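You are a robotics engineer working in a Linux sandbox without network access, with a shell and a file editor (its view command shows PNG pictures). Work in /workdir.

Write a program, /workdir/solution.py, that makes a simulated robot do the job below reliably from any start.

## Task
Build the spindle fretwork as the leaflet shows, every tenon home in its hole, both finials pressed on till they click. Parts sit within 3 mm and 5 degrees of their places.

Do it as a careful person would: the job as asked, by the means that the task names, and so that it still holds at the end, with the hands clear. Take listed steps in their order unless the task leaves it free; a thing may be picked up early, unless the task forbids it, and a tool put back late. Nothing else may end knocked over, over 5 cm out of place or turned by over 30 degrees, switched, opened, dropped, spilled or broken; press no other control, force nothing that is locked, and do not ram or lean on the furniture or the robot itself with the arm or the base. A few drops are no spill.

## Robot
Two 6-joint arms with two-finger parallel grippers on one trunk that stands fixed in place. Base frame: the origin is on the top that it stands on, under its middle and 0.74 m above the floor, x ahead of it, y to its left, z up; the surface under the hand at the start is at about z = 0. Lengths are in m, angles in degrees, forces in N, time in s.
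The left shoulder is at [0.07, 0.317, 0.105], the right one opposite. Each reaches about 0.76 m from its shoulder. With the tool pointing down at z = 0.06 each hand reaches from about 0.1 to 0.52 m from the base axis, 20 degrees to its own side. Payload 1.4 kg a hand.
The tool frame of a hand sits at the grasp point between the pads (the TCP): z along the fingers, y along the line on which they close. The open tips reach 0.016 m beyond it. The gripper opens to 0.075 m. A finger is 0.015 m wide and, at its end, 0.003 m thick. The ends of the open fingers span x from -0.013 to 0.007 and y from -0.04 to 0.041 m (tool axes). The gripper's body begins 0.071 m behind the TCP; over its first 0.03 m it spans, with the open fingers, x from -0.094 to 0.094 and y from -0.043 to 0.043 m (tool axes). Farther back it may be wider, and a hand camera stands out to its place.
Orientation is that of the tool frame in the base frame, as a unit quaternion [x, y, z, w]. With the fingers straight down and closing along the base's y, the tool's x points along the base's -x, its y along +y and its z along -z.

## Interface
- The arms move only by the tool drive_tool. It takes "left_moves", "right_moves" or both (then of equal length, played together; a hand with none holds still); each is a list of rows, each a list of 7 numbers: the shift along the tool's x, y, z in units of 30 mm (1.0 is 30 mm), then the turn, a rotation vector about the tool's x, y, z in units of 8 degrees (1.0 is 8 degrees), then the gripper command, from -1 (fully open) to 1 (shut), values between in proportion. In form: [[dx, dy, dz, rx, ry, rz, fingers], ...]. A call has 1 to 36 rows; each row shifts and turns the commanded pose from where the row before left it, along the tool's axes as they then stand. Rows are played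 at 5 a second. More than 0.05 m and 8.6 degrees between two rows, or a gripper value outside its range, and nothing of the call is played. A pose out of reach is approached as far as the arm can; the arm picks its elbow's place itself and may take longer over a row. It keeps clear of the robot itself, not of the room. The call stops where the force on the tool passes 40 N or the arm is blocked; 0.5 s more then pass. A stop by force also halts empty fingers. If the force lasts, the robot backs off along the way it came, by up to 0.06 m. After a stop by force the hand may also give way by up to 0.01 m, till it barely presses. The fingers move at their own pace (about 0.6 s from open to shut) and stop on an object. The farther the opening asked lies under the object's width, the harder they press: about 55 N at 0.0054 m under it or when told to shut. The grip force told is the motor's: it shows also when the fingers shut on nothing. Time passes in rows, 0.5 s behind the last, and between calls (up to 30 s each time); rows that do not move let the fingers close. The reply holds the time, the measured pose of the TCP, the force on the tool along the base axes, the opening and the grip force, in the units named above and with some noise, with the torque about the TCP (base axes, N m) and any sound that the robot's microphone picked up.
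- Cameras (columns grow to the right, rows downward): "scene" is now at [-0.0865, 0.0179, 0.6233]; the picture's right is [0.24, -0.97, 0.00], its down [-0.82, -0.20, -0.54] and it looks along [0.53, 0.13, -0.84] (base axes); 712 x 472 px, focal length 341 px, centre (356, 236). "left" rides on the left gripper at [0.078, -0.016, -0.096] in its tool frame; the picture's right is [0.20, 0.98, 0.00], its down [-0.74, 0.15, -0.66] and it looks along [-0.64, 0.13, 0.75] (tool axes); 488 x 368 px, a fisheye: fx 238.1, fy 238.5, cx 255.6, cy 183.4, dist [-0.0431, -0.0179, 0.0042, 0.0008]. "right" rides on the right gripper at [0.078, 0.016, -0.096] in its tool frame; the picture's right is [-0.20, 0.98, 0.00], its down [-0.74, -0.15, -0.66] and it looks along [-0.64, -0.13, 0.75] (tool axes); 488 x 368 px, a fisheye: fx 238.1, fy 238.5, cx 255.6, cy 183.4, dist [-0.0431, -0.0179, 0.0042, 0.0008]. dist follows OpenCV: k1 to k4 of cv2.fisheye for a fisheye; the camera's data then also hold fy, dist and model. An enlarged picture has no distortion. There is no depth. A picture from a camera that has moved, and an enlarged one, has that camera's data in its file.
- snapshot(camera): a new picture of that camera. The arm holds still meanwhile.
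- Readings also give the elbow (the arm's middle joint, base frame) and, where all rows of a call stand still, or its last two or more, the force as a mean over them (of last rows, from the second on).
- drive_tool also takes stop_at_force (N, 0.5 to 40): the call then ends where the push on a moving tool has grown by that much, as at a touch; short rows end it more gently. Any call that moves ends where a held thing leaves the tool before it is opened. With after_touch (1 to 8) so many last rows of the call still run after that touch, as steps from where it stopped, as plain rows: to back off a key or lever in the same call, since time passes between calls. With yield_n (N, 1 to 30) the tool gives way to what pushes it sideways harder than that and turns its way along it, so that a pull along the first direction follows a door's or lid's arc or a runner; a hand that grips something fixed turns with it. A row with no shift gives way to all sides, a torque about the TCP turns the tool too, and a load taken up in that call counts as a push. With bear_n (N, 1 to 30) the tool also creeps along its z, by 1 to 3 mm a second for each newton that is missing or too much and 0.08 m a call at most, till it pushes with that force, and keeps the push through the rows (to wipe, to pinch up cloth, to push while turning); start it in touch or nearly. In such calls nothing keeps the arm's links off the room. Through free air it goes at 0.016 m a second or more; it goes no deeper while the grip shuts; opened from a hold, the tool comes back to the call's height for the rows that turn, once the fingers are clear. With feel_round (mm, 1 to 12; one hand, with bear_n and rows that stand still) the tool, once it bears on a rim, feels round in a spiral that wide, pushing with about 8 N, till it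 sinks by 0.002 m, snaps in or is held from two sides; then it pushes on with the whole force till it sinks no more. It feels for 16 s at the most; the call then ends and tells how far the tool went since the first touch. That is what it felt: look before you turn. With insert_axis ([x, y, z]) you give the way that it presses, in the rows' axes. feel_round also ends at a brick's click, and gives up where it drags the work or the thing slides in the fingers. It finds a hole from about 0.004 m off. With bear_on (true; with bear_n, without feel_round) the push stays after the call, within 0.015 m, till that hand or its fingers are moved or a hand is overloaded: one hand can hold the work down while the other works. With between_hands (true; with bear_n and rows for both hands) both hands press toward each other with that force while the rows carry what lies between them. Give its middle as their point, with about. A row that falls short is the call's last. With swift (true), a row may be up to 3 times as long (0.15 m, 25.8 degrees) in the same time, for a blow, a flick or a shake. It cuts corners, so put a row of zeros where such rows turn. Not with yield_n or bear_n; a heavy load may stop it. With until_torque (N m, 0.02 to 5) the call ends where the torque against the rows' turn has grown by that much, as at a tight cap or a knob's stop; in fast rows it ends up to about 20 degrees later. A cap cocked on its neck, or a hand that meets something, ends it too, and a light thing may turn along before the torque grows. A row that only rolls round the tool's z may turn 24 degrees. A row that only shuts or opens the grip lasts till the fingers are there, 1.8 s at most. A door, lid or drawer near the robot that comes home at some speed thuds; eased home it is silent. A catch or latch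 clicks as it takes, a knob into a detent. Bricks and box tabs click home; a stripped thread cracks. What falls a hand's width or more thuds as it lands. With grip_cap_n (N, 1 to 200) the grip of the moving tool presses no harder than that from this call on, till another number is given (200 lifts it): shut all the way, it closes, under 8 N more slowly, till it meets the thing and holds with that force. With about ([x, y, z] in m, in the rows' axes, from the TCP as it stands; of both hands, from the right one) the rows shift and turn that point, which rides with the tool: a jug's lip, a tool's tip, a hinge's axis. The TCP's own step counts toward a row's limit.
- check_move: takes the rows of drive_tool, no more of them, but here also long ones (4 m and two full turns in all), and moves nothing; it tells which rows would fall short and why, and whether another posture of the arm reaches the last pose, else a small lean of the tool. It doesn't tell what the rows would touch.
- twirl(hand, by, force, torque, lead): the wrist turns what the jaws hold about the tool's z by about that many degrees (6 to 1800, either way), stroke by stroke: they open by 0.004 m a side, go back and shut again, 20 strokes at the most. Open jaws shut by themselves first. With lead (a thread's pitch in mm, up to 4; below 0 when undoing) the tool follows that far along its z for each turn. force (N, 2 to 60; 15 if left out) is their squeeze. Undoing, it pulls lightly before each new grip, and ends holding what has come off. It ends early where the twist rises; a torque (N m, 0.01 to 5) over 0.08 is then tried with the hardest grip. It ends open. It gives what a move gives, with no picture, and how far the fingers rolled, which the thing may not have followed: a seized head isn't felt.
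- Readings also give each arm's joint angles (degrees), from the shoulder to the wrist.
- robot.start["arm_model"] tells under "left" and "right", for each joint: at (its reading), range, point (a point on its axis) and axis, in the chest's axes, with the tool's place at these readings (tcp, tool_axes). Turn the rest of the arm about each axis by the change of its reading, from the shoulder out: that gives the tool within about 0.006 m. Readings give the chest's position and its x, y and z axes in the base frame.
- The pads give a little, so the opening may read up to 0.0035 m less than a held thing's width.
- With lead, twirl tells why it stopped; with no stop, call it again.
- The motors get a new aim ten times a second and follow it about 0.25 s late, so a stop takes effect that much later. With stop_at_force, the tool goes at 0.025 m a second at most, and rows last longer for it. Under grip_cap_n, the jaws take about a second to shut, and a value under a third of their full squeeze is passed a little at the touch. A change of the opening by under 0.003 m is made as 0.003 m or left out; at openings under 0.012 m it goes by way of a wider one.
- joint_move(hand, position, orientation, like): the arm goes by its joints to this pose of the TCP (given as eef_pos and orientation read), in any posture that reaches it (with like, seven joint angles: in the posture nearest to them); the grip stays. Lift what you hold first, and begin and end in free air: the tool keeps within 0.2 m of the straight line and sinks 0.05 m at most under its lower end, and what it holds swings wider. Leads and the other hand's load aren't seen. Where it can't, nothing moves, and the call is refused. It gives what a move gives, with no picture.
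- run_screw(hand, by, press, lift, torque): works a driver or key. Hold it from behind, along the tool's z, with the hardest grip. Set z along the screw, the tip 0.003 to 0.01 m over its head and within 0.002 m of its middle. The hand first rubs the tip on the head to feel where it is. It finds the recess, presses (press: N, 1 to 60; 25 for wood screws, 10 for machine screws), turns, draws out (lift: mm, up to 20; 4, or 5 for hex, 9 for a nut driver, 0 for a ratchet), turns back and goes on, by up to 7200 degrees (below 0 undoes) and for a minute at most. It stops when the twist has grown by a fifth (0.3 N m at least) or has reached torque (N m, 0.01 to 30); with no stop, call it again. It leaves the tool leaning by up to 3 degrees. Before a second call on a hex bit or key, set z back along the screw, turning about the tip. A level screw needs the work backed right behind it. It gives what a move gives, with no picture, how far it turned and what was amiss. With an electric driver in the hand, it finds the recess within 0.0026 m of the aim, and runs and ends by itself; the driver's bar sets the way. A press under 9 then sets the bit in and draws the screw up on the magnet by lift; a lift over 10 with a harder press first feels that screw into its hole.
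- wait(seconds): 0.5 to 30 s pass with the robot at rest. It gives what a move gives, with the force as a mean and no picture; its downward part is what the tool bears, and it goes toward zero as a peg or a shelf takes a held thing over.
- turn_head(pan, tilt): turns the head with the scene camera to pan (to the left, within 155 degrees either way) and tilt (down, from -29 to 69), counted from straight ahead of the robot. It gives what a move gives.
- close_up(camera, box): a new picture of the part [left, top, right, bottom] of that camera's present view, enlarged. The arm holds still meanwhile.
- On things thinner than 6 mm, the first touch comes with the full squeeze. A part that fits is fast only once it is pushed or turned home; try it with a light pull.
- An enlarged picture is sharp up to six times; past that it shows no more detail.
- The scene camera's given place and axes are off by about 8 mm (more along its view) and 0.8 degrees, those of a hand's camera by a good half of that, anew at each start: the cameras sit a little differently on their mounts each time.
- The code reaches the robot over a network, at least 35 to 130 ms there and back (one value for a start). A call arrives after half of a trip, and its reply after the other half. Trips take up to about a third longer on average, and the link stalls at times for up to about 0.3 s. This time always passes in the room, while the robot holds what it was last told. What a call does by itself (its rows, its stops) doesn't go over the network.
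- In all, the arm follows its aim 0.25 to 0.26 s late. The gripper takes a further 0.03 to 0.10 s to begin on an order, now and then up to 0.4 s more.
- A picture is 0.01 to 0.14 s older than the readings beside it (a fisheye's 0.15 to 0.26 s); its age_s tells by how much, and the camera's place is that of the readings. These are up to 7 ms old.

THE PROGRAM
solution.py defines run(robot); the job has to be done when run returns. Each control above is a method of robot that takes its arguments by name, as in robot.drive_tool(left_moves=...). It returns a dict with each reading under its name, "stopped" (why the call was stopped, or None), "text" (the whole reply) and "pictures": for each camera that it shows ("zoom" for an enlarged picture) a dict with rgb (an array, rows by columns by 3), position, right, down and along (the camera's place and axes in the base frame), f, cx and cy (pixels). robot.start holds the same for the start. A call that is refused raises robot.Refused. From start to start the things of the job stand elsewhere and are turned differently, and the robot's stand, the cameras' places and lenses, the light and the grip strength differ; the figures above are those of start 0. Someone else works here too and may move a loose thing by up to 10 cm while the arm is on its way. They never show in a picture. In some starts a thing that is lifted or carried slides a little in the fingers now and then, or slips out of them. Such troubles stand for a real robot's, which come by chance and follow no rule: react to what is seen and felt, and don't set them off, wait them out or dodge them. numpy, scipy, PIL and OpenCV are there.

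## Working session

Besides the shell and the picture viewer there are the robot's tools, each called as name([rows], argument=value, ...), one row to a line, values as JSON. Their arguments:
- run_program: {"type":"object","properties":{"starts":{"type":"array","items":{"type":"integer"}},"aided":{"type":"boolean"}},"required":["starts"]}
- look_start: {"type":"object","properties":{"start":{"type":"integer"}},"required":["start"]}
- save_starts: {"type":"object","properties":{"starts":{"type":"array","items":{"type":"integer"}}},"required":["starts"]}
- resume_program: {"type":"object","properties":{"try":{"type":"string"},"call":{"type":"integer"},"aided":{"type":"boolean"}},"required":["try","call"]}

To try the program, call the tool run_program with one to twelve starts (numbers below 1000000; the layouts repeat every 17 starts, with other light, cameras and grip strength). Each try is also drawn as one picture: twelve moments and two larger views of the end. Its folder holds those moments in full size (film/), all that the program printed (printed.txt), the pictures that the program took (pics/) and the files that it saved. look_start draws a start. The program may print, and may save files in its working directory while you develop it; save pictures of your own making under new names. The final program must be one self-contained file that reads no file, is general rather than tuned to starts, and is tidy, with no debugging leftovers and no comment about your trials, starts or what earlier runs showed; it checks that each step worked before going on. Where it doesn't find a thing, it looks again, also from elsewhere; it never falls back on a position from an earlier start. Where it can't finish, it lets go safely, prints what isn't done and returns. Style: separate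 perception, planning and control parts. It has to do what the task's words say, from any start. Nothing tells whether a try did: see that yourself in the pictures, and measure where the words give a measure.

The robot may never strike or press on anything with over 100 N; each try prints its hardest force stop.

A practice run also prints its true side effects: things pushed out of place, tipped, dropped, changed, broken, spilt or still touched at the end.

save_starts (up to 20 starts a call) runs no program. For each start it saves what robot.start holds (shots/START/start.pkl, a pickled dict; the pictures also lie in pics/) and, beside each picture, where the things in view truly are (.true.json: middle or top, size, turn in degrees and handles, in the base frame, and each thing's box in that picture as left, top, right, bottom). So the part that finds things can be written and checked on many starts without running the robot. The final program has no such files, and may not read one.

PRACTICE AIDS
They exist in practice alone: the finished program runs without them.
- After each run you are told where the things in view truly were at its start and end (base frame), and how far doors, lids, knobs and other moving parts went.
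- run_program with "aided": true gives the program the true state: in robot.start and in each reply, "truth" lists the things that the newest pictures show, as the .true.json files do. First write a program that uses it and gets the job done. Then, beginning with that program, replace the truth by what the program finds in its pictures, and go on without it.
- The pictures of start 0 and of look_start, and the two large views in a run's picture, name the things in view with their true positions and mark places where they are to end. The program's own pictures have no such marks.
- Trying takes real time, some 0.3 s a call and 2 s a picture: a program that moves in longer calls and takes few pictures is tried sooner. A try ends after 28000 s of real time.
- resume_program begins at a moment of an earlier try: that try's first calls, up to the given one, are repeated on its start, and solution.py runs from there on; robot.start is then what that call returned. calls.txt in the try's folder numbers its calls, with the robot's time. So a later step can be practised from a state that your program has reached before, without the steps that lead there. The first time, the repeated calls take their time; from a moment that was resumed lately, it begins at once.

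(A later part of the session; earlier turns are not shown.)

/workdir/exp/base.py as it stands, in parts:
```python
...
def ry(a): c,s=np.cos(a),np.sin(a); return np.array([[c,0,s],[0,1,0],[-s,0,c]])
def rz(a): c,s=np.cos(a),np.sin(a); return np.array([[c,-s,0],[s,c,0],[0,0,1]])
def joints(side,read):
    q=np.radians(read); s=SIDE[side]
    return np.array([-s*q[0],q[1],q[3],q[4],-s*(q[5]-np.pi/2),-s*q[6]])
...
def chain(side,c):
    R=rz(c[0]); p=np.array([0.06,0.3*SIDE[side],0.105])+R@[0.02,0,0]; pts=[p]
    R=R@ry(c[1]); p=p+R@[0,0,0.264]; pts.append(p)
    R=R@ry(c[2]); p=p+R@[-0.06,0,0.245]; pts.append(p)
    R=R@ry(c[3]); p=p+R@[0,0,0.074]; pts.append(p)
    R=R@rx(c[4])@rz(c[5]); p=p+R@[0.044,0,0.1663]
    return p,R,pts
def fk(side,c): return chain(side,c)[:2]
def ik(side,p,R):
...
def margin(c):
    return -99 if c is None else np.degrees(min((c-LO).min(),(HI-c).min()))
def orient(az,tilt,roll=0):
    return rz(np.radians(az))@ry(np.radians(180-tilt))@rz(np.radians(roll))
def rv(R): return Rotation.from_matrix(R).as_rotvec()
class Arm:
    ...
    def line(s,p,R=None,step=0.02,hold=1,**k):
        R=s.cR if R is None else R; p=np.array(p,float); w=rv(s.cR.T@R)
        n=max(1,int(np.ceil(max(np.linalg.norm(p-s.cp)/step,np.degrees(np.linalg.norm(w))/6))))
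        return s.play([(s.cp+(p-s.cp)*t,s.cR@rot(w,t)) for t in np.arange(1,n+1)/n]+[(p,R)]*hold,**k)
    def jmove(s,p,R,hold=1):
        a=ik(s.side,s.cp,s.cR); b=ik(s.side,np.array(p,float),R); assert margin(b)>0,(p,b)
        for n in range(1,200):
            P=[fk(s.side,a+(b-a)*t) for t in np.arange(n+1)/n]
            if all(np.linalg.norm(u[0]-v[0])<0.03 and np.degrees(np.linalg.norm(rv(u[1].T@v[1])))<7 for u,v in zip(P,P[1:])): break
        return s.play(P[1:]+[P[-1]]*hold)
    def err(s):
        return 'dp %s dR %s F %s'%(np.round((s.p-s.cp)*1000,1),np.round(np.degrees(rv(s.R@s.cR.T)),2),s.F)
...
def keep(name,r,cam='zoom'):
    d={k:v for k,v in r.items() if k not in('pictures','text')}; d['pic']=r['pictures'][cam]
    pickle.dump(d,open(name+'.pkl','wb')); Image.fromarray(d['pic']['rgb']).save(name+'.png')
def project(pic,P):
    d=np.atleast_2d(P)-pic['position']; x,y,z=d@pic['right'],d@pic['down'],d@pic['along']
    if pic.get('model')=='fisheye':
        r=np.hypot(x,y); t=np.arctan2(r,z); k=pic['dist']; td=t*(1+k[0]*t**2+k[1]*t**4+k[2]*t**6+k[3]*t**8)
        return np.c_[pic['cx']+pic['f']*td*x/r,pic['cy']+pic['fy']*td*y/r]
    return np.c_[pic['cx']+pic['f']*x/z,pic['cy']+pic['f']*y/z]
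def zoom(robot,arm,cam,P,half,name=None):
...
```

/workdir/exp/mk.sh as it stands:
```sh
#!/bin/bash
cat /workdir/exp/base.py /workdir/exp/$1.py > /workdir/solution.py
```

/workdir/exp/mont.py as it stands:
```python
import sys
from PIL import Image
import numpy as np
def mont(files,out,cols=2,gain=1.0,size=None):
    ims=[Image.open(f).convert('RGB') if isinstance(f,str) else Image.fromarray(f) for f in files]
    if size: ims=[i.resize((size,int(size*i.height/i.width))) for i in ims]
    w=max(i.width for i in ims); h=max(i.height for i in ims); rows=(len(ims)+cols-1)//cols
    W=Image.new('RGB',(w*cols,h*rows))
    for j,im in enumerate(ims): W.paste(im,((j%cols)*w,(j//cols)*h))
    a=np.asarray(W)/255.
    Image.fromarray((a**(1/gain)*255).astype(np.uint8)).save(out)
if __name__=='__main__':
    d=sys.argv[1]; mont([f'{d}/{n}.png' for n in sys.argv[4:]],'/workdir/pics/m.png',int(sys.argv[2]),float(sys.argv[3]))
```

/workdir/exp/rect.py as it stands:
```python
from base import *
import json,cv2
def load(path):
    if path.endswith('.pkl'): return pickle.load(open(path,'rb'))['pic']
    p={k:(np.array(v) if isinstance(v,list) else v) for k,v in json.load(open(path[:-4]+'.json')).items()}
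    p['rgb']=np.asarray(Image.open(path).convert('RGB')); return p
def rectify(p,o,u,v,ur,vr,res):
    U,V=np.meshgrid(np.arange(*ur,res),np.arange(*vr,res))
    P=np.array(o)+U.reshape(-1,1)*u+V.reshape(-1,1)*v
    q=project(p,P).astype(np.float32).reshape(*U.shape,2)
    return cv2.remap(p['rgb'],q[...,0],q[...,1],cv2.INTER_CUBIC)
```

View /workdir/pics/m.png

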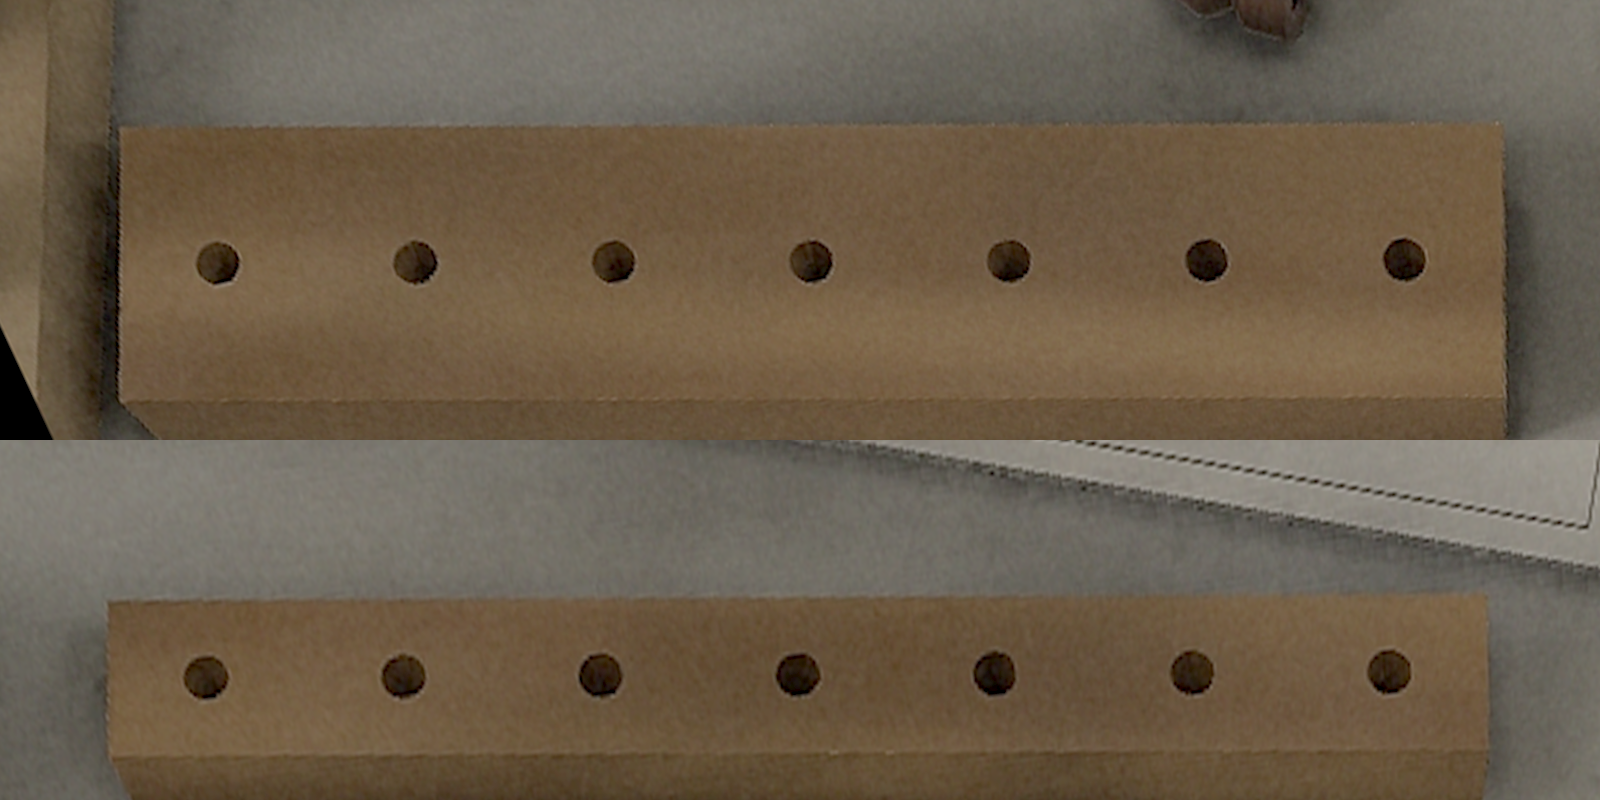

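```bash
cd /workdir/exp; cat > e3.py <<'E'
def run(robot):
    L=Arm(robot,'left'); Rr=Arm(robot,'right')
    L.jmove([0.2,0.55,0.30],orient(60,45))
    L.jmove([0.33,0.3,0.30],orient(0,45))
    rng=np.random.default_rng(1); k=0
    while k<26:
        p=np.array([rng.uniform(0.2,0.42),rng.uniform(0.08,0.32),rng.uniform(0.1,0.26)])
        R=orient(rng.uniform(-70,40),rng.uniform(0,40),rng.uniform(-50,50) if k%2 else 0)
        c=ik('left',p,R)
        if margin(c)<4: continue
        cam=p+R@[0.088,-0.016,-0.1]; back=p+R@[-0.094,0,-0.07]
        if not(0.04<cam[1]<0.37 or cam[2]>0.23) or not (0.04<back[1]<0.37 or back[2]>0.23): continue
        t=R.T@(np.array([0.311,0.213,0.024])-cam); t/=np.linalg.norm(t)
        if t@[-0.5,0.13,0.85]<0.9: continue
        L.jmove(p,R,hold=2)
        r=robot.close_up(camera='left',box=[115,0,395,230]); keep('c%02d'%k,r)
        if k in(5,12):
            for j,d in enumerate(([0,0,0.01],[0,0,-0.01],[0,0.01,0],[0,-0.01,0],[0,-0.01,0],[0,0.01,0])):
                L.line(L.cp+d,hold=2); r=robot.close_up(camera='left',box=[115,0,395,230]); keep('d%02d_%d'%(k,j),r)
        k+=1
E
./mk.sh e3
```

```text
(no output)
```

run_program(starts=[0])

```text
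start 0: the program ran to its end; ended at 95 s after 78 calls; force stops 0; side effects: none; picture: runs/005_start0/film.png
truly, at the start (base frame, m): wide bottom rail middle [0.311, 0.213, 0.012], turned -89.0 degrees; dark end post middle [0.305, 0.436, 0.097], turned -91.0 degrees; low collar dowel middle [0.186, -0.058, 0.088], turned -87.0 degrees; turned spindle middle [0.437, 0.434, 0.088], turned -91.0 degrees; high collar dowel middle [0.318, -0.051, 0.088], turned -87.0 degrees; turned spindle middle [0.252, -0.055, 0.088], turned -87.0 degrees; low collar dowel middle [0.24, 0.437, 0.088], turned -91.0 degrees; dark end post middle [0.371, 0.435, 0.097], turned -91.0 degrees; drilled ball middle [0.473, 0.51, 0.013], turned 109.0 degrees; drilled ball middle [0.324, -0.166, 0.013], turned 67.0 degrees; drilled ball middle [0.162, 0.085, 0.013], turned 66.0 degrees; narrow top rail middle [0.465, 0.184, 0.009], turned -84.0 degrees; acorn finial middle [0.207, 0.026, 0.012], turned 179.0 degrees; acorn finial middle [0.397, 0.111, 0.012], turned 74.0 degrees; red twenty amp breaker middle [0.38, -0.275, 0.033], turned -90.0 degrees; yellow twenty five amp breaker middle [0.38, -0.33, 0.033], turned -90.0 degrees
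truly, at the end (base frame, m): wide bottom rail middle [0.311, 0.213, 0.012], turned -89.0 degrees; dark end post middle [0.305, 0.436, 0.097], turned -91.0 degrees; low collar dowel middle [0.186, -0.058, 0.088], turned -87.0 degrees; turned spindle middle [0.437, 0.434, 0.088], turned -91.0 degrees; high collar dowel middle [0.318, -0.051, 0.088], turned -87.0 degrees; turned spindle middle [0.252, -0.055, 0.088], turned -87.0 degrees; low collar dowel middle [0.24, 0.437, 0.088], turned -91.0 degrees; dark end post middle [0.371, 0.435, 0.097], turned -91.0 degrees; drilled ball middle [0.473, 0.51, 0.013], turned 109.0 degrees; drilled ball middle [0.324, -0.166, 0.013], turned 67.0 degrees; drilled ball middle [0.162, 0.085, 0.013], turned 66.0 degrees; narrow top rail middle [0.465, 0.184, 0.009], turned -84.0 degrees; acorn finial middle [0.207, 0.026, 0.012], turned 179.0 degrees; acorn finial middle [0.397, 0.111, 0.012], turned 74.0 degrees; red twenty amp breaker middle [0.38, -0.275, 0.033], turned -90.0 degrees; yellow twenty five amp breaker middle [0.38, -0.33, 0.033], turned -90.0 degrees
```

```bash
cd /workdir/exp; cat > vis.py <<'E'
from rect import *
def tf(R=None,p=None):
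    T=np.eye(4)
    if R is not None: T[:3,:3]=R
    if p is not None: T[:3,3]=p
    return T
def inv(T): return tf(T[:3,:3].T,-T[:3,:3].T@T[:3,3])
def ap(T,P): return P@T[:3,:3].T+T[:3,3]
def tw(d): return tf(Rotation.from_rotvec(d[3:]).as_matrix(),d[:3])
def untw(T): return np.r_[T[:3,3],rv(T[:3,:3])]
class View:
    def __init__(s,p):
        s.T=tf(np.c_[p['right'],p['down'],p['along']],p['position']); u,_,v=np.linalg.svd(s.T[:3,:3]); s.T[:3,:3]=u@v
        s.f=p['f']; s.c=np.array([p['cx'],p['cy']]); s.rgb=p['rgb']; s.h,s.w=s.rgb.shape[:2]
        I=cv2.GaussianBlur(s.rgb.astype(np.float32),(0,0),0.8); r,g,b=cv2.split(I)
        s.F=cv2.merge([(r+g+b)/3,1.2*(r-b),1.5*(r-2*g+b)/2])
    def px(s,P): return P[:,:2]/P[:,2:]*s.f+s.c
class Bar:
    def __init__(s,size,holes,r): s.size=np.array(size); s.holes=holes; s.r=r
    def contour(s,eye,step):
        h=s.size/2; c=np.array([0,0,h[2]]); e=eye-c; P=[];D=[]
        for a in range(3):
            b,d=(a+1)%3,(a+2)%3
            for sb in(-1,1):
                for sd in(-1,1):
                    vb,vd=sb*e[b]>h[b],sd*e[d]>h[d]
                    if not(vb or vd): continue
                    n=max(3,int(2*h[a]/step)); Q=np.zeros((n,3)); Q[:,a]=((np.arange(n)+.5)/n*2-1)*h[a]; Q[:,b]=sb*h[b]; Q[:,d]=sd*h[d]
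                    P.append(Q+c); D.append(np.tile(np.eye(3)[a],(n,1)))
        t=np.arange(16)*np.pi/8
        for x in s.holes:
            P.append(np.c_[x+s.r*np.cos(t),s.r*np.sin(t),np.full(16,s.size[2])]); D.append(np.c_[-np.sin(t),np.cos(t),0*t])
        return np.vstack(P),np.vstack(D)
BOT=Bar([0.35,0.07,0.024],np.arange(-3,4)*0.05,0.0053); TOP=Bar([0.35,0.04,0.018],np.arange(-3,4)*0.05,0.0055)
def samples(v,shape,T,step=0.004):
    P,D=shape.contour(inv(T)[:3,3],step); X=ap(T,P); D=D@T[:3,:3].T
    k=X[:,2]>0.02; X,D,P=X[k],D[k],P[k]
    u=v.px(X); t=v.px(X+1e-4*D)-u; t/=np.linalg.norm(t,axis=1,keepdims=True)+1e-12
    k=(u>4).all(1)&(u[:,0]<v.w-5)&(u[:,1]<v.h-5)
    return X[k],u[k],np.c_[-t[:,1],t[:,0]][k],P[k]
def edges(v,u,n,sig):
    m=int(2.5*sig)+3; t=np.arange(-m,m+1); Q=u[:,None]+n[:,None]*t[None,:,None]; tg=np.c_[n[:,1],-n[:,0]][:,None]
    pr=sum(cv2.remap(v.F,(Q+k*tg).astype(np.float32),None,cv2.INTER_LINEAR,borderMode=cv2.BORDER_REPLICATE) for k in(-1.5,0,1.5))/3
    e=np.linalg.norm(pr[:,2:]-pr[:,:-2],axis=2); es=e/(pr[:,1:-1,0]+20); t=t[1:-1]
    pk=(e[:,1:-1]>=e[:,2:])&(e[:,1:-1]>e[:,:-2])
    sc=np.where(pk,np.tanh(es[:,1:-1]/0.2)*np.exp(-0.5*(t[1:-1]/sig)**2),0); j=sc.argmax(1)+1; i=np.arange(len(u))
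    a,b,c=e[i,j-1],e[i,j],e[i,j+1]; off=t[j]+np.clip(0.5*(a-c)/np.minimum(a-2*b+c,-1e-6),-1,1)
    return off,np.where(sc.max(1)>0,np.tanh(es[i,j]/0.12),0)
def jac(v,X,n):
    g=np.c_[n,-(n*X[:,:2]).sum(1)/X[:,2]]*v.f/X[:,2:]
    return np.c_[g,np.cross(X,g)]
def fit(v,items,C,sigs=(12,10,8,6,4,3,2,2,1.5,1.5)):
    for sig in sigs:
        H=np.diag([1/0.02**2]*3+[1/0.1**2]*3)*1.0; b=np.zeros(6); Js=[];os=[];ws=[]
        for sh,T in items:
            X,u,n,P=samples(v,sh,inv(C)@T)
            if len(X)<3: continue
            o,w=edges(v,u,n,sig); Js.append(jac(v,X,n)); os.append(o); ws.append(w)
        J,o,w=np.vstack(Js),np.concatenate(os),np.concatenate(ws); d=np.zeros(6)
        for it in range(5):
            r=o-J@d; W=w/(1+(r/(0.4*sig))**2)**1; d=np.linalg.solve(H+(J.T*W)@J,(J.T*W)@o)
        C=C@inv(tw(d))
    r=o-J@d
    return C,np.mean((abs(r)<1)&(w>0.3)),np.sqrt(np.average(r**2,weights=W)),np.linalg.inv((J.T*W)@J)
def coarse(v,items,C,rng=8):
    I=cv2.GaussianBlur(v.F,(0,0),2); gx=cv2.Sobel(I,cv2.CV_32F,1,0)/(I[...,:1]+20); gy=cv2.Sobel(I,cv2.CV_32F,0,1)/(I[...,:1]+20)
    S=[samples(v,sh,inv(C)@T) for sh,T in items]; X=np.vstack([s[0] for s in S]); n=np.vstack([s[2] for s in S]); best=(-1,None)
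    for a in np.arange(-rng,rng+.1,.5):
        for b in np.arange(-rng,rng+.1,.5):
            D=tw(np.radians([0,0,0,a,b,0])); u=np.round(v.px(ap(D,X))).astype(int); k=(u>=0).all(1)&(u[:,0]<v.w)&(u[:,1]<v.h)
            e=np.linalg.norm(gx[u[k,1],u[k,0]]*n[k,:1]+gy[u[k,1],u[k,0]]*n[k,1:],axis=1); s=np.tanh(e/0.6).sum()
            if s>best[0]: best=(s,D)
    return C@inv(best[1])
def draw(v,items,C,img=None,col=(0,255,0)):
    img=((v.rgb/255.)**0.75*255).astype(np.uint8) if img is None else img
    for sh,T in items:
        for q in samples(v,sh,inv(C)@T)[1]: cv2.circle(img,tuple(np.round(q).astype(int)),1,col,-1)
    return img
E
cat > f3.py <<'E'
from vis import *
from mont import mont
import glob,sys
Tb=tf(rz(np.radians(-89)),[0.311,0.213,0]); Tt=tf(rz(np.radians(-84)),[0.465,0.184,0]); out=[]; ims=[]
for f in sorted(glob.glob('../runs/005_start0/[cd]*.pkl')):
    d=pickle.load(open(f,'rb')); v=View(d['pic']); it=[(BOT,Tb)]
    C=coarse(v,it+[(TOP,Tt)],v.T); C,q,rms,cov=fit(v,it,C)
    H=tf(Rotation.from_quat(d['left_orientation']).as_matrix(),d['left_eef_pos'])
    E=untw(inv(H)@C@inv(v.T)@H); c=joints('left',d['left_joint angles'])
    print(f[-9:-4],'q %.2f rms %.2f'%(q,rms),np.round(np.degrees(c)),np.round(E[:3]*1000,1),np.round(np.degrees(E[3:]),2),'sd %.2f'%np.degrees(np.sqrt(np.diag(cov)[3:].max())*0.3))
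    out.append((f,c,H,v.T,C,q)); ims.append(draw(v,it+[(TOP,Tt)],C,draw(v,it,v.T,col=(255,0,0))))
pickle.dump(out,open('cal0.pkl','wb'))
mont(ims[:12],'../pics/m.png',4,size=366)
E
python3 f3.py
```

```text
Traceback (most recent call last):
  File "/workdir/exp/f3.py", line 8, in <module>
    H=tf(Rotation.from_quat(d['left_orientation']).as_matrix(),d['left_eef_pos'])
                            ~^^^^^^^^^^^^^^^^^^^^
KeyError: 'left_orientation'
```

View /workdir/pics/m.png

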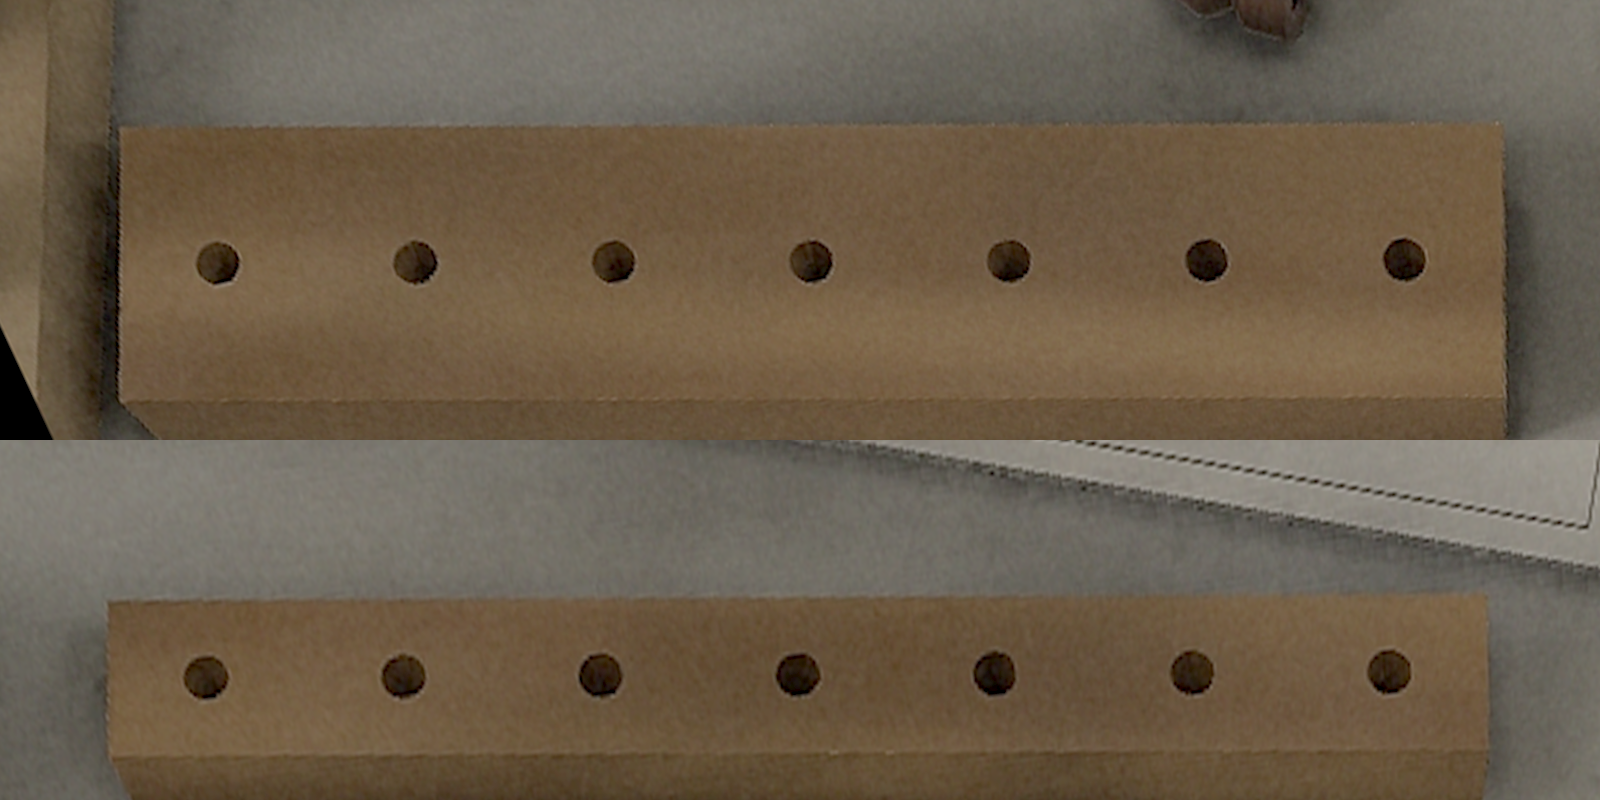

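```bash
cd /workdir/exp; python3 - <<'E'
import re
s=open('f3.py').read()
s=s.replace("H=tf(Rotation.from_quat(d['left_orientation']).as_matrix(),d['left_eef_pos'])","H=v.T@inv(M)").replace("c=joints('left',d['left_joint angles'])","c=ik('left',H[:3,3],H[:3,:3])")
s=s.replace("out=[]; ims=[]","out=[]; ims=[]\nst=pickle.load(open('../shots/0/start.pkl','rb')); M=inv(tf(*fk('left',joints('left',st['arm_model']['left']['at']))))@View(st['pictures']['left']).T")
open('f3.py','w').write(s)
E
python3 f3.py; python3 -c "
import pickle; print(pickle.load(open('../runs/005_start0/c00.pkl','rb')).keys())"
```

```text
dict_keys(['stopped', '1.01 times; it has an f, cx and cy of its own', 'pic'])Traceback (most recent call last):
  File "/workdir/exp/f3.py", line 5, in <module>
    st=pickle.load(open('../shots/0/start.pkl','rb')); M=inv(tf(*fk('left',joints('left',st['arm_model']['left']['at']))))@View(st['pictures']['left']).T
                                                             ~~^^^^^^^^^^^^^^^^^^^^^^^^^^^^^^^^^^^^^^^^^^^^^^^^^^^^^^^^^^
  File "/workdir/exp/vis.py", line 5, in tf
    if p is not None: T[:3,3]=p
                      ~^^^^^^
ValueError: could not broadcast input array from shape (3,3) into shape (3,)
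```

View /workdir/pics/m.png

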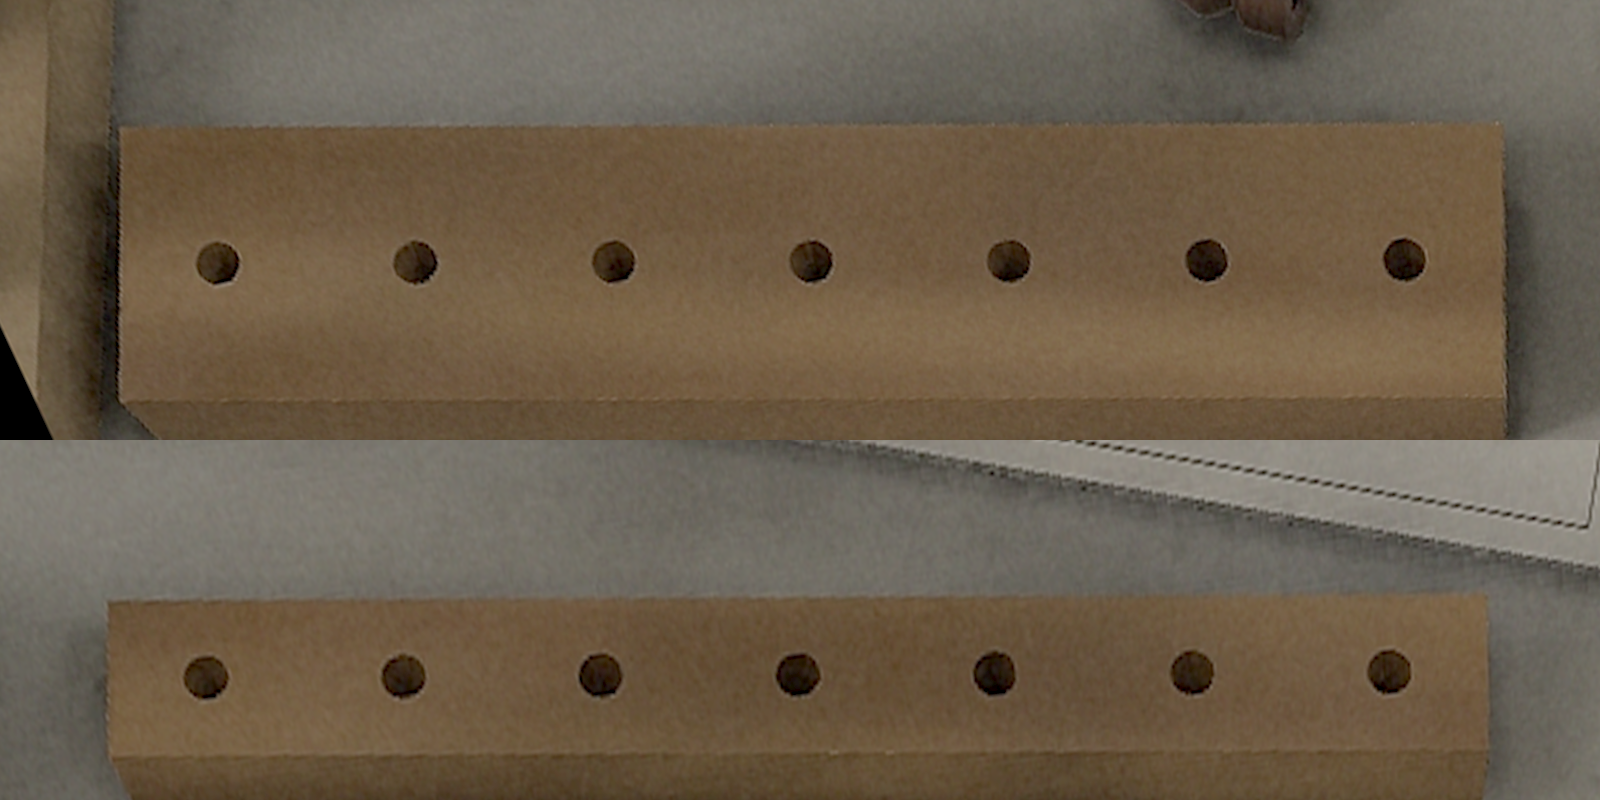

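```bash
cd /workdir/exp; sed -i "s/\['at'\]))))@View/['at']))[::-1]))@View/" f3.py; python3 f3.py
```

```text
0/c00 q 0.71 rms 0.36 [-6.  1. 94. 84.  0.  4.] [-40.8   5.9   2.5] [ 1.1  12.12 -2.03] sd 0.09
0/c01 q 0.95 rms 0.34 [-28. -33. 128.  55.   6. -11.] [-2.1 -5.5 -3.4] [-1.37 -1.68 -1.64] sd 0.08
0/c02 q 0.69 rms 0.23 [-29. -18. 127.  41. -16. -25.] [-3.1  7.2 -6.2] [-0.2  -1.1  -2.03] sd 0.04
0/c03 q 0.90 rms 0.35 [-56.  -6.  94.  77. -30. -83.] [-2.3 -3.4 -7.4] [ 1.13 -0.45 -2.24] sd 0.08
0/c04 q 0.73 rms 0.24 [ -6. -10. 111.  77.  -1. -28.] [-54.7 -12.3 -12.8] [-8.26 18.52 -1.37] sd 0.09
0/c05 q 0.72 rms 0.23 [-37. -31. 125.  66.   6.  46.] [-16.2  75.4 -28.4] [24.84  3.3  -9.96] sd 0.08
0/c06 q 0.96 rms 0.27 [  7. -28. 115.  72.  33.  54.] [-2.6 -2.2 -5.5] [-1.67  0.36 -1.35] sd 0.06
0/c07 q 0.98 rms 0.39 [-37. -19. 113.  71. -19. -15.] [-1.3 -4.1 -3.8] [-0.71 -2.01 -2.31] sd 0.06
0/c08 q 0.90 rms 0.35 [  1. -18. 119.  73.   1.  14.] [-0.2 -1.4 -2.8] [-1.59 -1.64 -2.26] sd 0.08
0/c09 q 0.98 rms 0.31 [ -8. -11. 121.  43.   7. -21.] [-3.2 -0.6 -4. ] [-0.63 -1.53 -1.82] sd 0.04
0/c10 q 0.89 rms 0.33 [-38. -15. 110.  78. -15. -63.] [-1.4 -1.6 -3.8] [ 0.97 -1.43 -2.08] sd 0.07
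0/c11 q 0.94 rms 0.35 [-42. -14. 102.  76. -11. -39.] [-1.1 -1.7 -4.3] [ 0.35 -1.95 -2.06] sd 0.08
0/c12 q 0.71 rms 0.32 [-20.  -9.  95.  79.   6.  21.] [-43.8  34.1  12.1] [ 9.25 11.25 -4.72] sd 0.08
0/c13 q 0.45 rms 0.56 [ -3. -18. 125.  71.   1.  40.] [-5.8 -8.5 -1.3] [-4.44  0.61 -4.46] sd 0.10
0/c14 q 0.95 rms 0.35 [-43. -12. 103.  73.  -9. -29.] [-0.9 -4.4 -4.1] [-0.15 -1.89 -1.87] sd 0.07
0/c15 q 0.96 rms 0.34 [-36. -37. 133.  65. -24. -11.] [-1.8 -4.4 -4.5] [-1.05 -1.87 -2.66] sd 0.05
0/c16 q 0.95 rms 0.30 [-14. -17. 115.  61.   9.  14.] [-2.7 -2.4 -4.5] [-1.6  -0.84 -1.82] sd 0.06
0/c17 q 0.66 rms 0.40 [-32. -21. 122.  70.   7.  76.] [  2.5  18.9 -10.5] [ 7.45 -2.81 -3.56] sd 0.08
0/c18 q 0.97 rms 0.33 [-13.  -5. 101.  74.   3.  -0.] [-2.2 -2.8 -2.7] [-1.06 -1.47 -1.71] sd 0.07
0/c19 q 0.95 rms 0.29 [-22.  -9. 110.  63.   8.  13.] [-2.9 -2.8 -3. ] [-1.56 -0.9  -1.88] sd 0.07
0/c20 q 0.95 rms 0.35 [-41. -22. 120.  62.  -9. -31.] [-1.  -2.8 -3.7] [-0.   -2.13 -1.93] sd 0.06
0/c21 q 0.96 rms 0.32 [-25. -42. 119.  66.   1.  32.] [-4.3 -3.9 -5.6] [-1.75 -0.77 -1.78] sd 0.06
0/c22 q 0.97 rms 0.29 [ -5. -40. 124.  62.  22.  26.] [-3.5 -3.8 -6. ] [-1.94 -0.45 -1.52] sd 0.06
0/c23 q 0.59 rms 0.45 [-39.   6.  89.  83.   3. -88.] [-18.8 -25.3  -3.2] [-7.09  4.43 -2.59] sd 0.12
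0/c24 q 0.66 rms 0.37 [-20.  -5.  98.  81.  -3. -48.] [-43.1 -22.5   2.1] [-7.07 11.9  -1.74] sd 0.09
0/c25 q 0.96 rms 0.35 [-23. -18. 111.  67.  -8.   9.] [-2.6 -2.9 -4.1] [-1.33 -1.27 -2.2 ] sd 0.06
d05_0 q 0.70 rms 0.25 [-37. -30. 123.  68.   6.  46.] [-13.3  76.1 -25.2] [23.8   3.01 -9.68] sd 0.09
d05_1 q 0.71 rms 0.24 [-37. -31. 125.  66.   6.  46.] [-16.5  75.6 -28.7] [24.93  3.25 -9.95] sd 0.08
d05_2 q 0.97 rms 0.27 [-34. -32. 126.  67.   7.  48.] [-5.5 -3.6 -3.4] [-1.8  -0.06 -1.72] sd 0.06
d05_3 q 0.72 rms 0.23 [-37. -31. 125.  66.   6.  46.] [-16.7  76.  -29.8] [ 25.27   3.35 -10.13] sd 0.08
d05_4 q 0.98 rms 0.25 [-40. -30. 125.  65.   5.  43.] [-5.3 -3.2 -4.1] [-1.53 -0.02 -2.07] sd 0.07
d05_5 q 0.97 rms 0.27 [-37. -31. 125.  66.   6.  45.] [-5.5 -3.5 -4. ] [-1.62 -0.11 -1.78] sd 0.06
d12_0 q 0.71 rms 0.33 [-20.  -9.  93.  81.   6.  21.] [-44.1  35.6  13.1] [ 8.95 10.91 -4.72] sd 0.08
d12_1 q 0.71 rms 0.33 [-20.  -9.  95.  79.   6.  21.] [-42.6  35.6  11.5] [ 9.34 11.2  -4.72] sd 0.08
d12_2 q 0.72 rms 0.32 [-18. -10.  96.  79.   7.  23.] [-43.4  34.4  12.2] [ 9.11 11.28 -4.7 ] sd 0.08
d12_3 q 0.70 rms 0.33 [-20.  -9.  95.  79.   6.  22.] [-42.1  36.6  11. ] [ 9.32 11.16 -5.01] sd 0.08
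d12_4 q 0.71 rms 0.33 [-23.  -9.  95.  79.   6.  19.] [-42.6  36.8  11.4] [ 9.4  11.25 -5.04] sd 0.08
d12_5 q 0.69 rms 0.33 [-21.  -9.  96.  79.   6.  21.] [-42.6  35.1  11.7] [ 9.32 11.24 -4.74] sd 0.08
```

```bash
cd /workdir/exp; cat > f3b.py <<'E'
from vis import *
from scipy.optimize import least_squares
from mont import mont
out=pickle.load(open('cal0.pkl','rb'))
Tb=tf(rz(np.radians(-89)),[0.311,0.213,0])
M=inv(out[0][2])@out[0][3]
def grav(c):
    # unit gravity moments about each joint of a mass near the hand / forearm
    p,R,pts=chain('left',c); n=rz(c[0])@[0,1,0]; g=np.array([0,0,-1.0])
    hand=p+R@[-0.044,0,-0.11]; fore=(pts[1]+pts[2])/2; up=(pts[0]+pts[1])/2
    a5=rz(c[0])@ry(c[1]+c[2]+c[3])@[1,0,0]
    m=lambda o,a,L:sum(w*np.cross(q-o,g)@a for w,q in L)*9.81
    return np.array([0,m(pts[0],n,[(1.0,hand),(.4,pts[2]),(1.,fore),(1.2,up)]),m(pts[1],n,[(1.0,hand),(.4,pts[2]),(1.,fore)]),m(pts[2],n,[(1.0,hand)]),m(pts[3],a5,[(0.7,hand)]),m(pts[3],R[:,2],[(0.1,p+R@[0.08,0,-0.1])])])
def pred(x,c):
    q=c+x[:6]+x[6:12]*grav(c)+x[21:27]*(c-np.radians([-20,-20,110,70,0,0]))
    p,R=fk('left',q)
    return tw(np.r_[x[18:20],0,0,0,x[20]])@tf(R,p)@M@tw(x[12:18])
def solve(good,sd,show=False):
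    def res(x): return np.concatenate([untw(inv(pred(x,c))@C)/np.r_[[0.0005]*3,[0.003]*3] for c,C in good]+[x/sd])
    r=least_squares(res,np.zeros(27),loss='soft_l1',x_scale=sd); E=np.array([untw(inv(pred(r.x,c))@C) for c,C in good])
    print('rms mm',np.round(E[:,:3].std(0)*1000,2),'deg',np.round(np.degrees(E[:,3:].std(0)),2))
    print('  off',np.round(np.degrees(r.x[:6]),2),'flex deg/Nm',np.round(np.degrees(r.x[6:12]),2),'mount',np.round(r.x[12:15]*1000,1),np.round(np.degrees(r.x[15:18]),2),'rail',r.x[18:21],'scale',r.x[21:])
    return r.x,E
good=[(o[1],o[4]) for o in out if o[5]>0.85]
sd=np.r_[[0.04]*6,[1e-6]*6,[0.005]*3,[0.01]*3,0.001,0.001,0.01,[1e-6]*6]
x,E=solve(good,sd)
good=[];ims=[]
for o in out:
    v=View(pickle.load(open(o[0],'rb'))['pic']); C,q,rms,cov=fit(v,[(BOT,Tb)],pred(x,o[1]),(4,3,3,2,2,1.5,1.5))
    if q>0.8: good.append((o[1],C))
    else: print(o[0],q)
    ims.append(draw(v,[(BOT,Tb)],C))
x,E=solve(good,sd)
sd[6:12]=0.01; x,E=solve(good,sd)
for (c,C),e in zip(good,E): print(np.round(np.degrees(c)),np.round(e[:3]*1000,1),np.round(np.degrees(e[3:]),2))
sd[21:]=0.02; x,E=solve(good,sd)
mont(ims[:12],'../pics/m.png',4,size=366)
E
python3 f3b.py
```

```text
rms mm [1.17 1.29 0.64] deg [0.26 0.21 0.23]
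  off [-1.61 -0.64  0.25 -1.12 -1.33 -2.24] flex deg/Nm [-0.  0.  0.  0.  0.  0.] mount [-0.9  4.1  1.3] [ 0.09  0.09 -0.03] rail [-0.0006 -0.0021  0.0198] scale [ 0.  0.  0. -0. -0. -0.]
../runs/005_start0/c13.pkl 0.5823389021479713
../runs/005_start0/c23.pkl 0.5950226244343891
rms mm [1.13 1.31 0.72] deg [0.26 0.19 0.2 ]
  off [-1.46 -0.5   0.78 -1.64 -1.24 -2.33] flex deg/Nm [0. 0. 0. 0. 0. 0.] mount [-1.3  6.4 -0.5] [ 0.07  0.1  -0.01] rail [-0.0005 -0.0013  0.0167] scale [ 0.  0.  0. -0. -0. -0.]
rms mm [1.05 1.35 0.64] deg [0.24 0.17 0.18]
  off [-1.34 -0.9  -0.21 -1.41 -1.3  -2.29] flex deg/Nm [0.   0.1  0.19 0.14 1.39 0.15] mount [-1.   5.8  0.1] [-0.02  0.02 -0.09] rail [-0.0006 -0.002   0.0153] scale [ 0.  0.  0. -0. -0. -0.]
[-6.  1. 94. 84.  0.  4.] [ 1.1 -0.  -0.2] [-0.09 -0.12 -0.31]
[-28. -33. 128.  55.   6. -11.] [-3.3 -2.  -0.4] [-0.28  0.27  0.49]
[-29. -18. 127.  41. -16. -25.] [0.2 0.5 0.8] [ 0.21 -0.18  0.2 ]
[-56.  -6.  94.  77. -30. -83.] [-0.5  2.4 -0. ] [ 0.59 -0.07  0.37]
[ -6. -10. 111.  77.  -1. -28.] [1.1 1.7 0.2] [ 0.28 -0.23 -0.16]
[-37. -31. 125.  66.   6.  46.] [ 0.1  0.1 -0.4] [ 0.12  0.18 -0.16]
[  7. -28. 115.  72.  33.  54.] [0.2 1.3 0.4] [-0.17  0.11 -0.04]
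[-37. -19. 113.  71. -19. -15.] [ 0.  -3.2 -0.6] [-0.4 -0.   0.1]
[  1. -18. 119.  73.   1.  14.] [-0.4 -2.6 -1.3] [-0.59  0.21 -0.31]
[ -8. -11. 121.  43.   7. -21.] [0.  0.8 1.4] [-0.11 -0.04 -0.01]
[-38. -15. 110.  78. -15. -63.] [ 1.3 -0.1 -0.3] [ 0.22 -0.2   0.09]
[-42. -14. 102.  76. -11. -39.] [ 2.7 -1.2 -0.7] [-0.16 -0.3  -0.11]
[-20.  -9.  95.  79.   6.  21.] [-0.1  0.4  0.7] [ 0.06 -0.11  0.01]
[-43. -12. 103.  73.  -9. -29.] [ 0.7 -1.9 -1.4] [-0.19 -0.3   0.1 ]
[-36. -37. 133.  65. -24. -11.] [-1.4 -2.5 -0.9] [-0.26  0.39  0.27]
[-14. -17. 115.  61.   9.  14.] [-0.2  0.6 -0.2] [-0.02  0.18  0.09]
[-32. -21. 122.  70.   7.  76.] [ 1.9 -2.9 -0.8] [-0.44 -0.03 -0.32]
[-13.  -5. 101.  74.   3.  -0.] [-0.2 -1.  -0.2] [-0.25 -0.23 -0.01]
[-22.  -9. 110.  63.   8.  13.] [-0.  -0.2  0.2] [-0.1   0.17  0.02]
[-41. -22. 120.  62.  -9. -31.] [ 1.7 -2.4 -0.6] [-0.36 -0.31  0.03]
[-25. -42. 119.  66.   1.  32.] [-0.8 -0.7  0.3] [-0.01 -0.05  0.24]
[ -5. -40. 124.  62.  22.  26.] [-2.5  1.5 -0. ] [0.1  0.33 0.24]
[-20.  -5.  98.  81.  -3. -48.] [-0.7  1.6  0.7] [ 0.51 -0.02  0.07]
[-23. -18. 111.  67.  -8.   9.] [ 0.2 -1.   0.1] [-0.13  0.12 -0.01]
[-37. -30. 123.  68.   6.  46.] [-0. -1. -0.] [-0.02  0.15 -0.02]
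[-37. -31. 125.  66.   6.  46.] [ 0.4  0.1 -0.3] [ 0.16  0.14 -0.14]
[-34. -32. 126.  67.   7.  48.] [-0.4 -0.   0.5] [ 0.02 -0.04  0.05]
[-37. -31. 125.  66.   6.  46.] [ 0.3 -0.1 -0.4] [ 0.12  0.07 -0.18]
[-40. -30. 125.  65.   5.  43.] [ 0.2  0.7 -0.3] [ 0.26  0.04 -0.29]
[-37. -31. 125.  66.   6.  45.] [ 0.1  0.4 -0.1] [ 0.09 -0.11 -0.07]
[-20.  -9.  93.  81.   6.  21.] [-0.4  0.6  1. ] [ 0.13  0.01 -0.  ]
[-20.  -9.  95.  79.   6.  21.] [-0.4  0.4  0.8] [ 0.11 -0.06  0.03]
[-18. -10.  96.  79.   7.  23.] [-0.2  0.1  0.7] [ 0.01 -0.07  0.03]
[-20.  -9.  95.  79.   6.  22.] [0.  0.3 0.6] [ 0.05  0.11 -0.12]
[-23.  -9.  95.  79.   6.  19.] [0.  0.4 0.6] [ 0.13  0.14 -0.09]
[-21.  -9.  96.  79.   6.  21.] [-0.5  0.   0.6] [ 0.05 -0.06  0.04]
rms mm [1.03 1.33 0.59] deg [0.25 0.16 0.14]
  off [-1.19 -0.67  0.73 -1.16 -1.29 -2.16] flex deg/Nm [-0.   -0.01 -0.06  0.08  0.04  0.03] mount [-1.   4.8  0.6] [ 0.04 -0.   -0.11] rail [-0.0006 -0.0025  0.0147] scale [ 0.0035  0.0174  0.0062 -0.0037 -0.0101 -0.0032]
```

```bash
cd /workdir/exp; cat >> f3b.py <<'E'
sd=np.r_[[0.04]*6,[1e-6]*6,[0.005]*3,[0.01]*3,1e-5,1e-5,1e-5,[1e-6]*6]
x,E=solve(good,sd); print(repr(x[:6]),repr(x[12:18])); pickle.dump((x,M),open('x0.pkl','wb'))
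E
python3 f3b.py | tail -3
```

```text
rms mm [1.45 1.71 1.15] deg [0.25 0.2  0.25]
  off [-1.04 -1.63  2.53 -2.28 -1.27 -2.83] flex deg/Nm [ 0.  0. -0.  0.  0.  0.] mount [-1.9  9.5 -2.9] [0.08 0.22 0.09] rail [-0. -0.  0.] scale [ 0.  0. -0. -0. -0. -0.]
array([-0.0181, -0.0285,  0.0441, -0.0397, -0.0222, -0.0494]) array([-0.0019,  0.0095, -0.0029,  0.0014,  0.0038,  0.0016])
```

```bash
cd /workdir/exp; sed -i 's/1e-5,1e-5,1e-5/0.001,0.001,0.01/' f3b.py; python3 f3b.py | tail -3; python3 - <<'E'
import pickle
x,M=pickle.load(open('x0.pkl','rb'))
open('cal0.py','w').write(f'''
OFF=np.array({x[:6].round(5).tolist()}); WR=rz({x[20]:.5f}); WP=np.array([{x[18]:.5f},{x[19]:.5f},0])
def cmd(p,R):
    c=ik('left',WR.T@(np.array(p,float)-WP),WR.T@R); assert margin(c-OFF)>0,(p,np.degrees(c)); return fk('left',c-OFF)
def true(L):
    p,R=fk('left',ik('left',L.p,L.R)+OFF); return WR@p+WP,WR@R
def go(L,p,R,**k): return L.line(*cmd(p,R),**k)
def jgo(L,p,R,**k): return L.jmove(*cmd(p,R),**k)
def grip(L,gap,n=4,**k):
    L.grip=float(np.clip(1-2*gap/0.075,-1,1)); return L.line(L.cp,hold=n,**k)
def tr(r,*names):
    return [(t['name'],t['centre'],t['tilt'],t['yaw']) for t in (r.get('truth') or []) if any(n in t['name'] for n in names)]
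def brief(r): return [l for l in r['text'].split('\\n') if not l.startswith(('left_','right_','chest','head','left j','right j','clock'))]
''')
E
cat > e4.py <<'E'
def run(robot):
    L=Arm(robot,'left'); Rr=Arm(robot,'right')
    L.jmove([0.2,0.55,0.30],orient(60,45))
    L.jmove([0.3,0.3,0.29],orient(0,40))
    Rr.jmove([0.3,-0.3,0.3],orient(0,45))
    Rr.jmove([0.33,0.03,0.30],orient(75,45))
    a=np.radians(-89); u=np.array([np.cos(a),np.sin(a),0]); c=np.array([0.311,0.213,0])
    for name,xy,az,hole,az2,w in [('post',[0.305,0.436],45,-3,10,0.028),('spin',[0.437,0.434],40,-1,-5,0.014),('low',[0.240,0.437],45,-2,0,0.01)]:
        P=np.r_[xy,0.142]; R=orient(az,30); back=-np.r_[np.cos(np.radians(az)),np.sin(np.radians(az)),0]
        jgo(L,P+0.06*back+[0,0,0.1],R); grip(L,w+0.02,2)
        go(L,P+0.05*back+[0,0,0.03],R); go(L,P,R,step=0.01,hold=2)
        zoom(robot,L,'left',P-[0,0,0.04],0.09,name+'_a')
        r=grip(L,0,6); print(name,'gap',L.gap,r['left_grip_force'],L.err(),brief(r))
        for dz in (0.005,0.01,0.02,0.035):
            r=go(L,P+[0,0,dz],R,step=0.005,hold=2); print('lift',dz,L.err(),brief(r))
        r=robot.close_up(camera='left',box=[140,0,370,230]); keep(name+'_b',r); print(r.get('truth'))
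        go(L,P+[0,0,0.11],R)
        R2=orient(az2,30); H=c+u*hole*0.05
        jgo(L,[0.33,0.25,0.262],orient(-10,32),hold=2)
        p,_=true(L)
        zoom(robot,Rr,'right',p-[0,0,0.05],0.11,name+'_r0'); zoom(robot,Rr,'right',p-[0,0,0.11],0.035,name+'_r1')
        zoom(robot,L,'scene',p-[0,0,0.06],0.08,name+'_s0'); zoom(robot,L,'scene',p-[0,0,0.12],0.025,name+'_s1')
        zoom(robot,L,'left',p-[0,0,0.11],0.04,name+'_l1')
        jgo(L,H+[-0.04,0,0.24],R2); go(L,H+[-0.04,0,0.19],R2); go(L,H+[0,0,0.17],R2,step=0.01,hold=2)
        r=robot.close_up(camera='left',box=[140,0,370,230]); keep(name+'_c',r); print(H,tr(r,'post','spindle','dowel','bottom'))
        zoom(robot,L,'scene',H+[0,0,0.03],0.035,name+'_s2')
        for z in (0.16,0.155,0.15,0.145,0.142,0.139,0.136):
            r=go(L,H+[0,0,z],R2,step=0.003,hold=2); print('down',z,L.err(),r['left_mean force'],brief(r))
        zoom(robot,L,'scene',H+[0,0,0.03],0.035,name+'_s3')
        r=grip(L,w+0.02,4); print(brief(r))
        go(L,H+[-0.04,0,0.2],R2); go(L,H+[-0.04,0,0.25],R2)
        r=robot.snapshot(camera='left'); print(tr(r,'post','spindle','dowel','bottom'))
E
cat > mk.sh <<'E'
#!/bin/bash
cd /workdir/exp; cat base.py $(for n in "$@"; do echo $n.py; done) > /workdir/solution.py
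E
./mk.sh cal0 e4; python3 -c "
exec(open('../solution.py').read())
print(margin(ik('right',np.array([0.33,0.03,0.30]),orient(75,45))))
cmd([0.33,0.25,0.262],orient(-10,32)); cmd([0.437,0.434,0.252],orient(40,30))"
```

```text
rms mm [1.13 1.31 0.72] deg [0.26 0.19 0.2 ]
  off [-1.46 -0.5   0.78 -1.64 -1.24 -2.33] flex deg/Nm [0. 0. 0. 0. 0. 0.] mount [-1.3  6.4 -0.5] [ 0.07  0.1  -0.01] rail [-0.0005 -0.0013  0.0167] scale [ 0.  0.  0. -0. -0. -0.]
array([-0.0254, -0.0087,  0.0136, -0.0285, -0.0217, -0.0407]) array([-0.0013,  0.0064, -0.0005,  0.0012,  0.0018, -0.0001])
17.024052610165512
```

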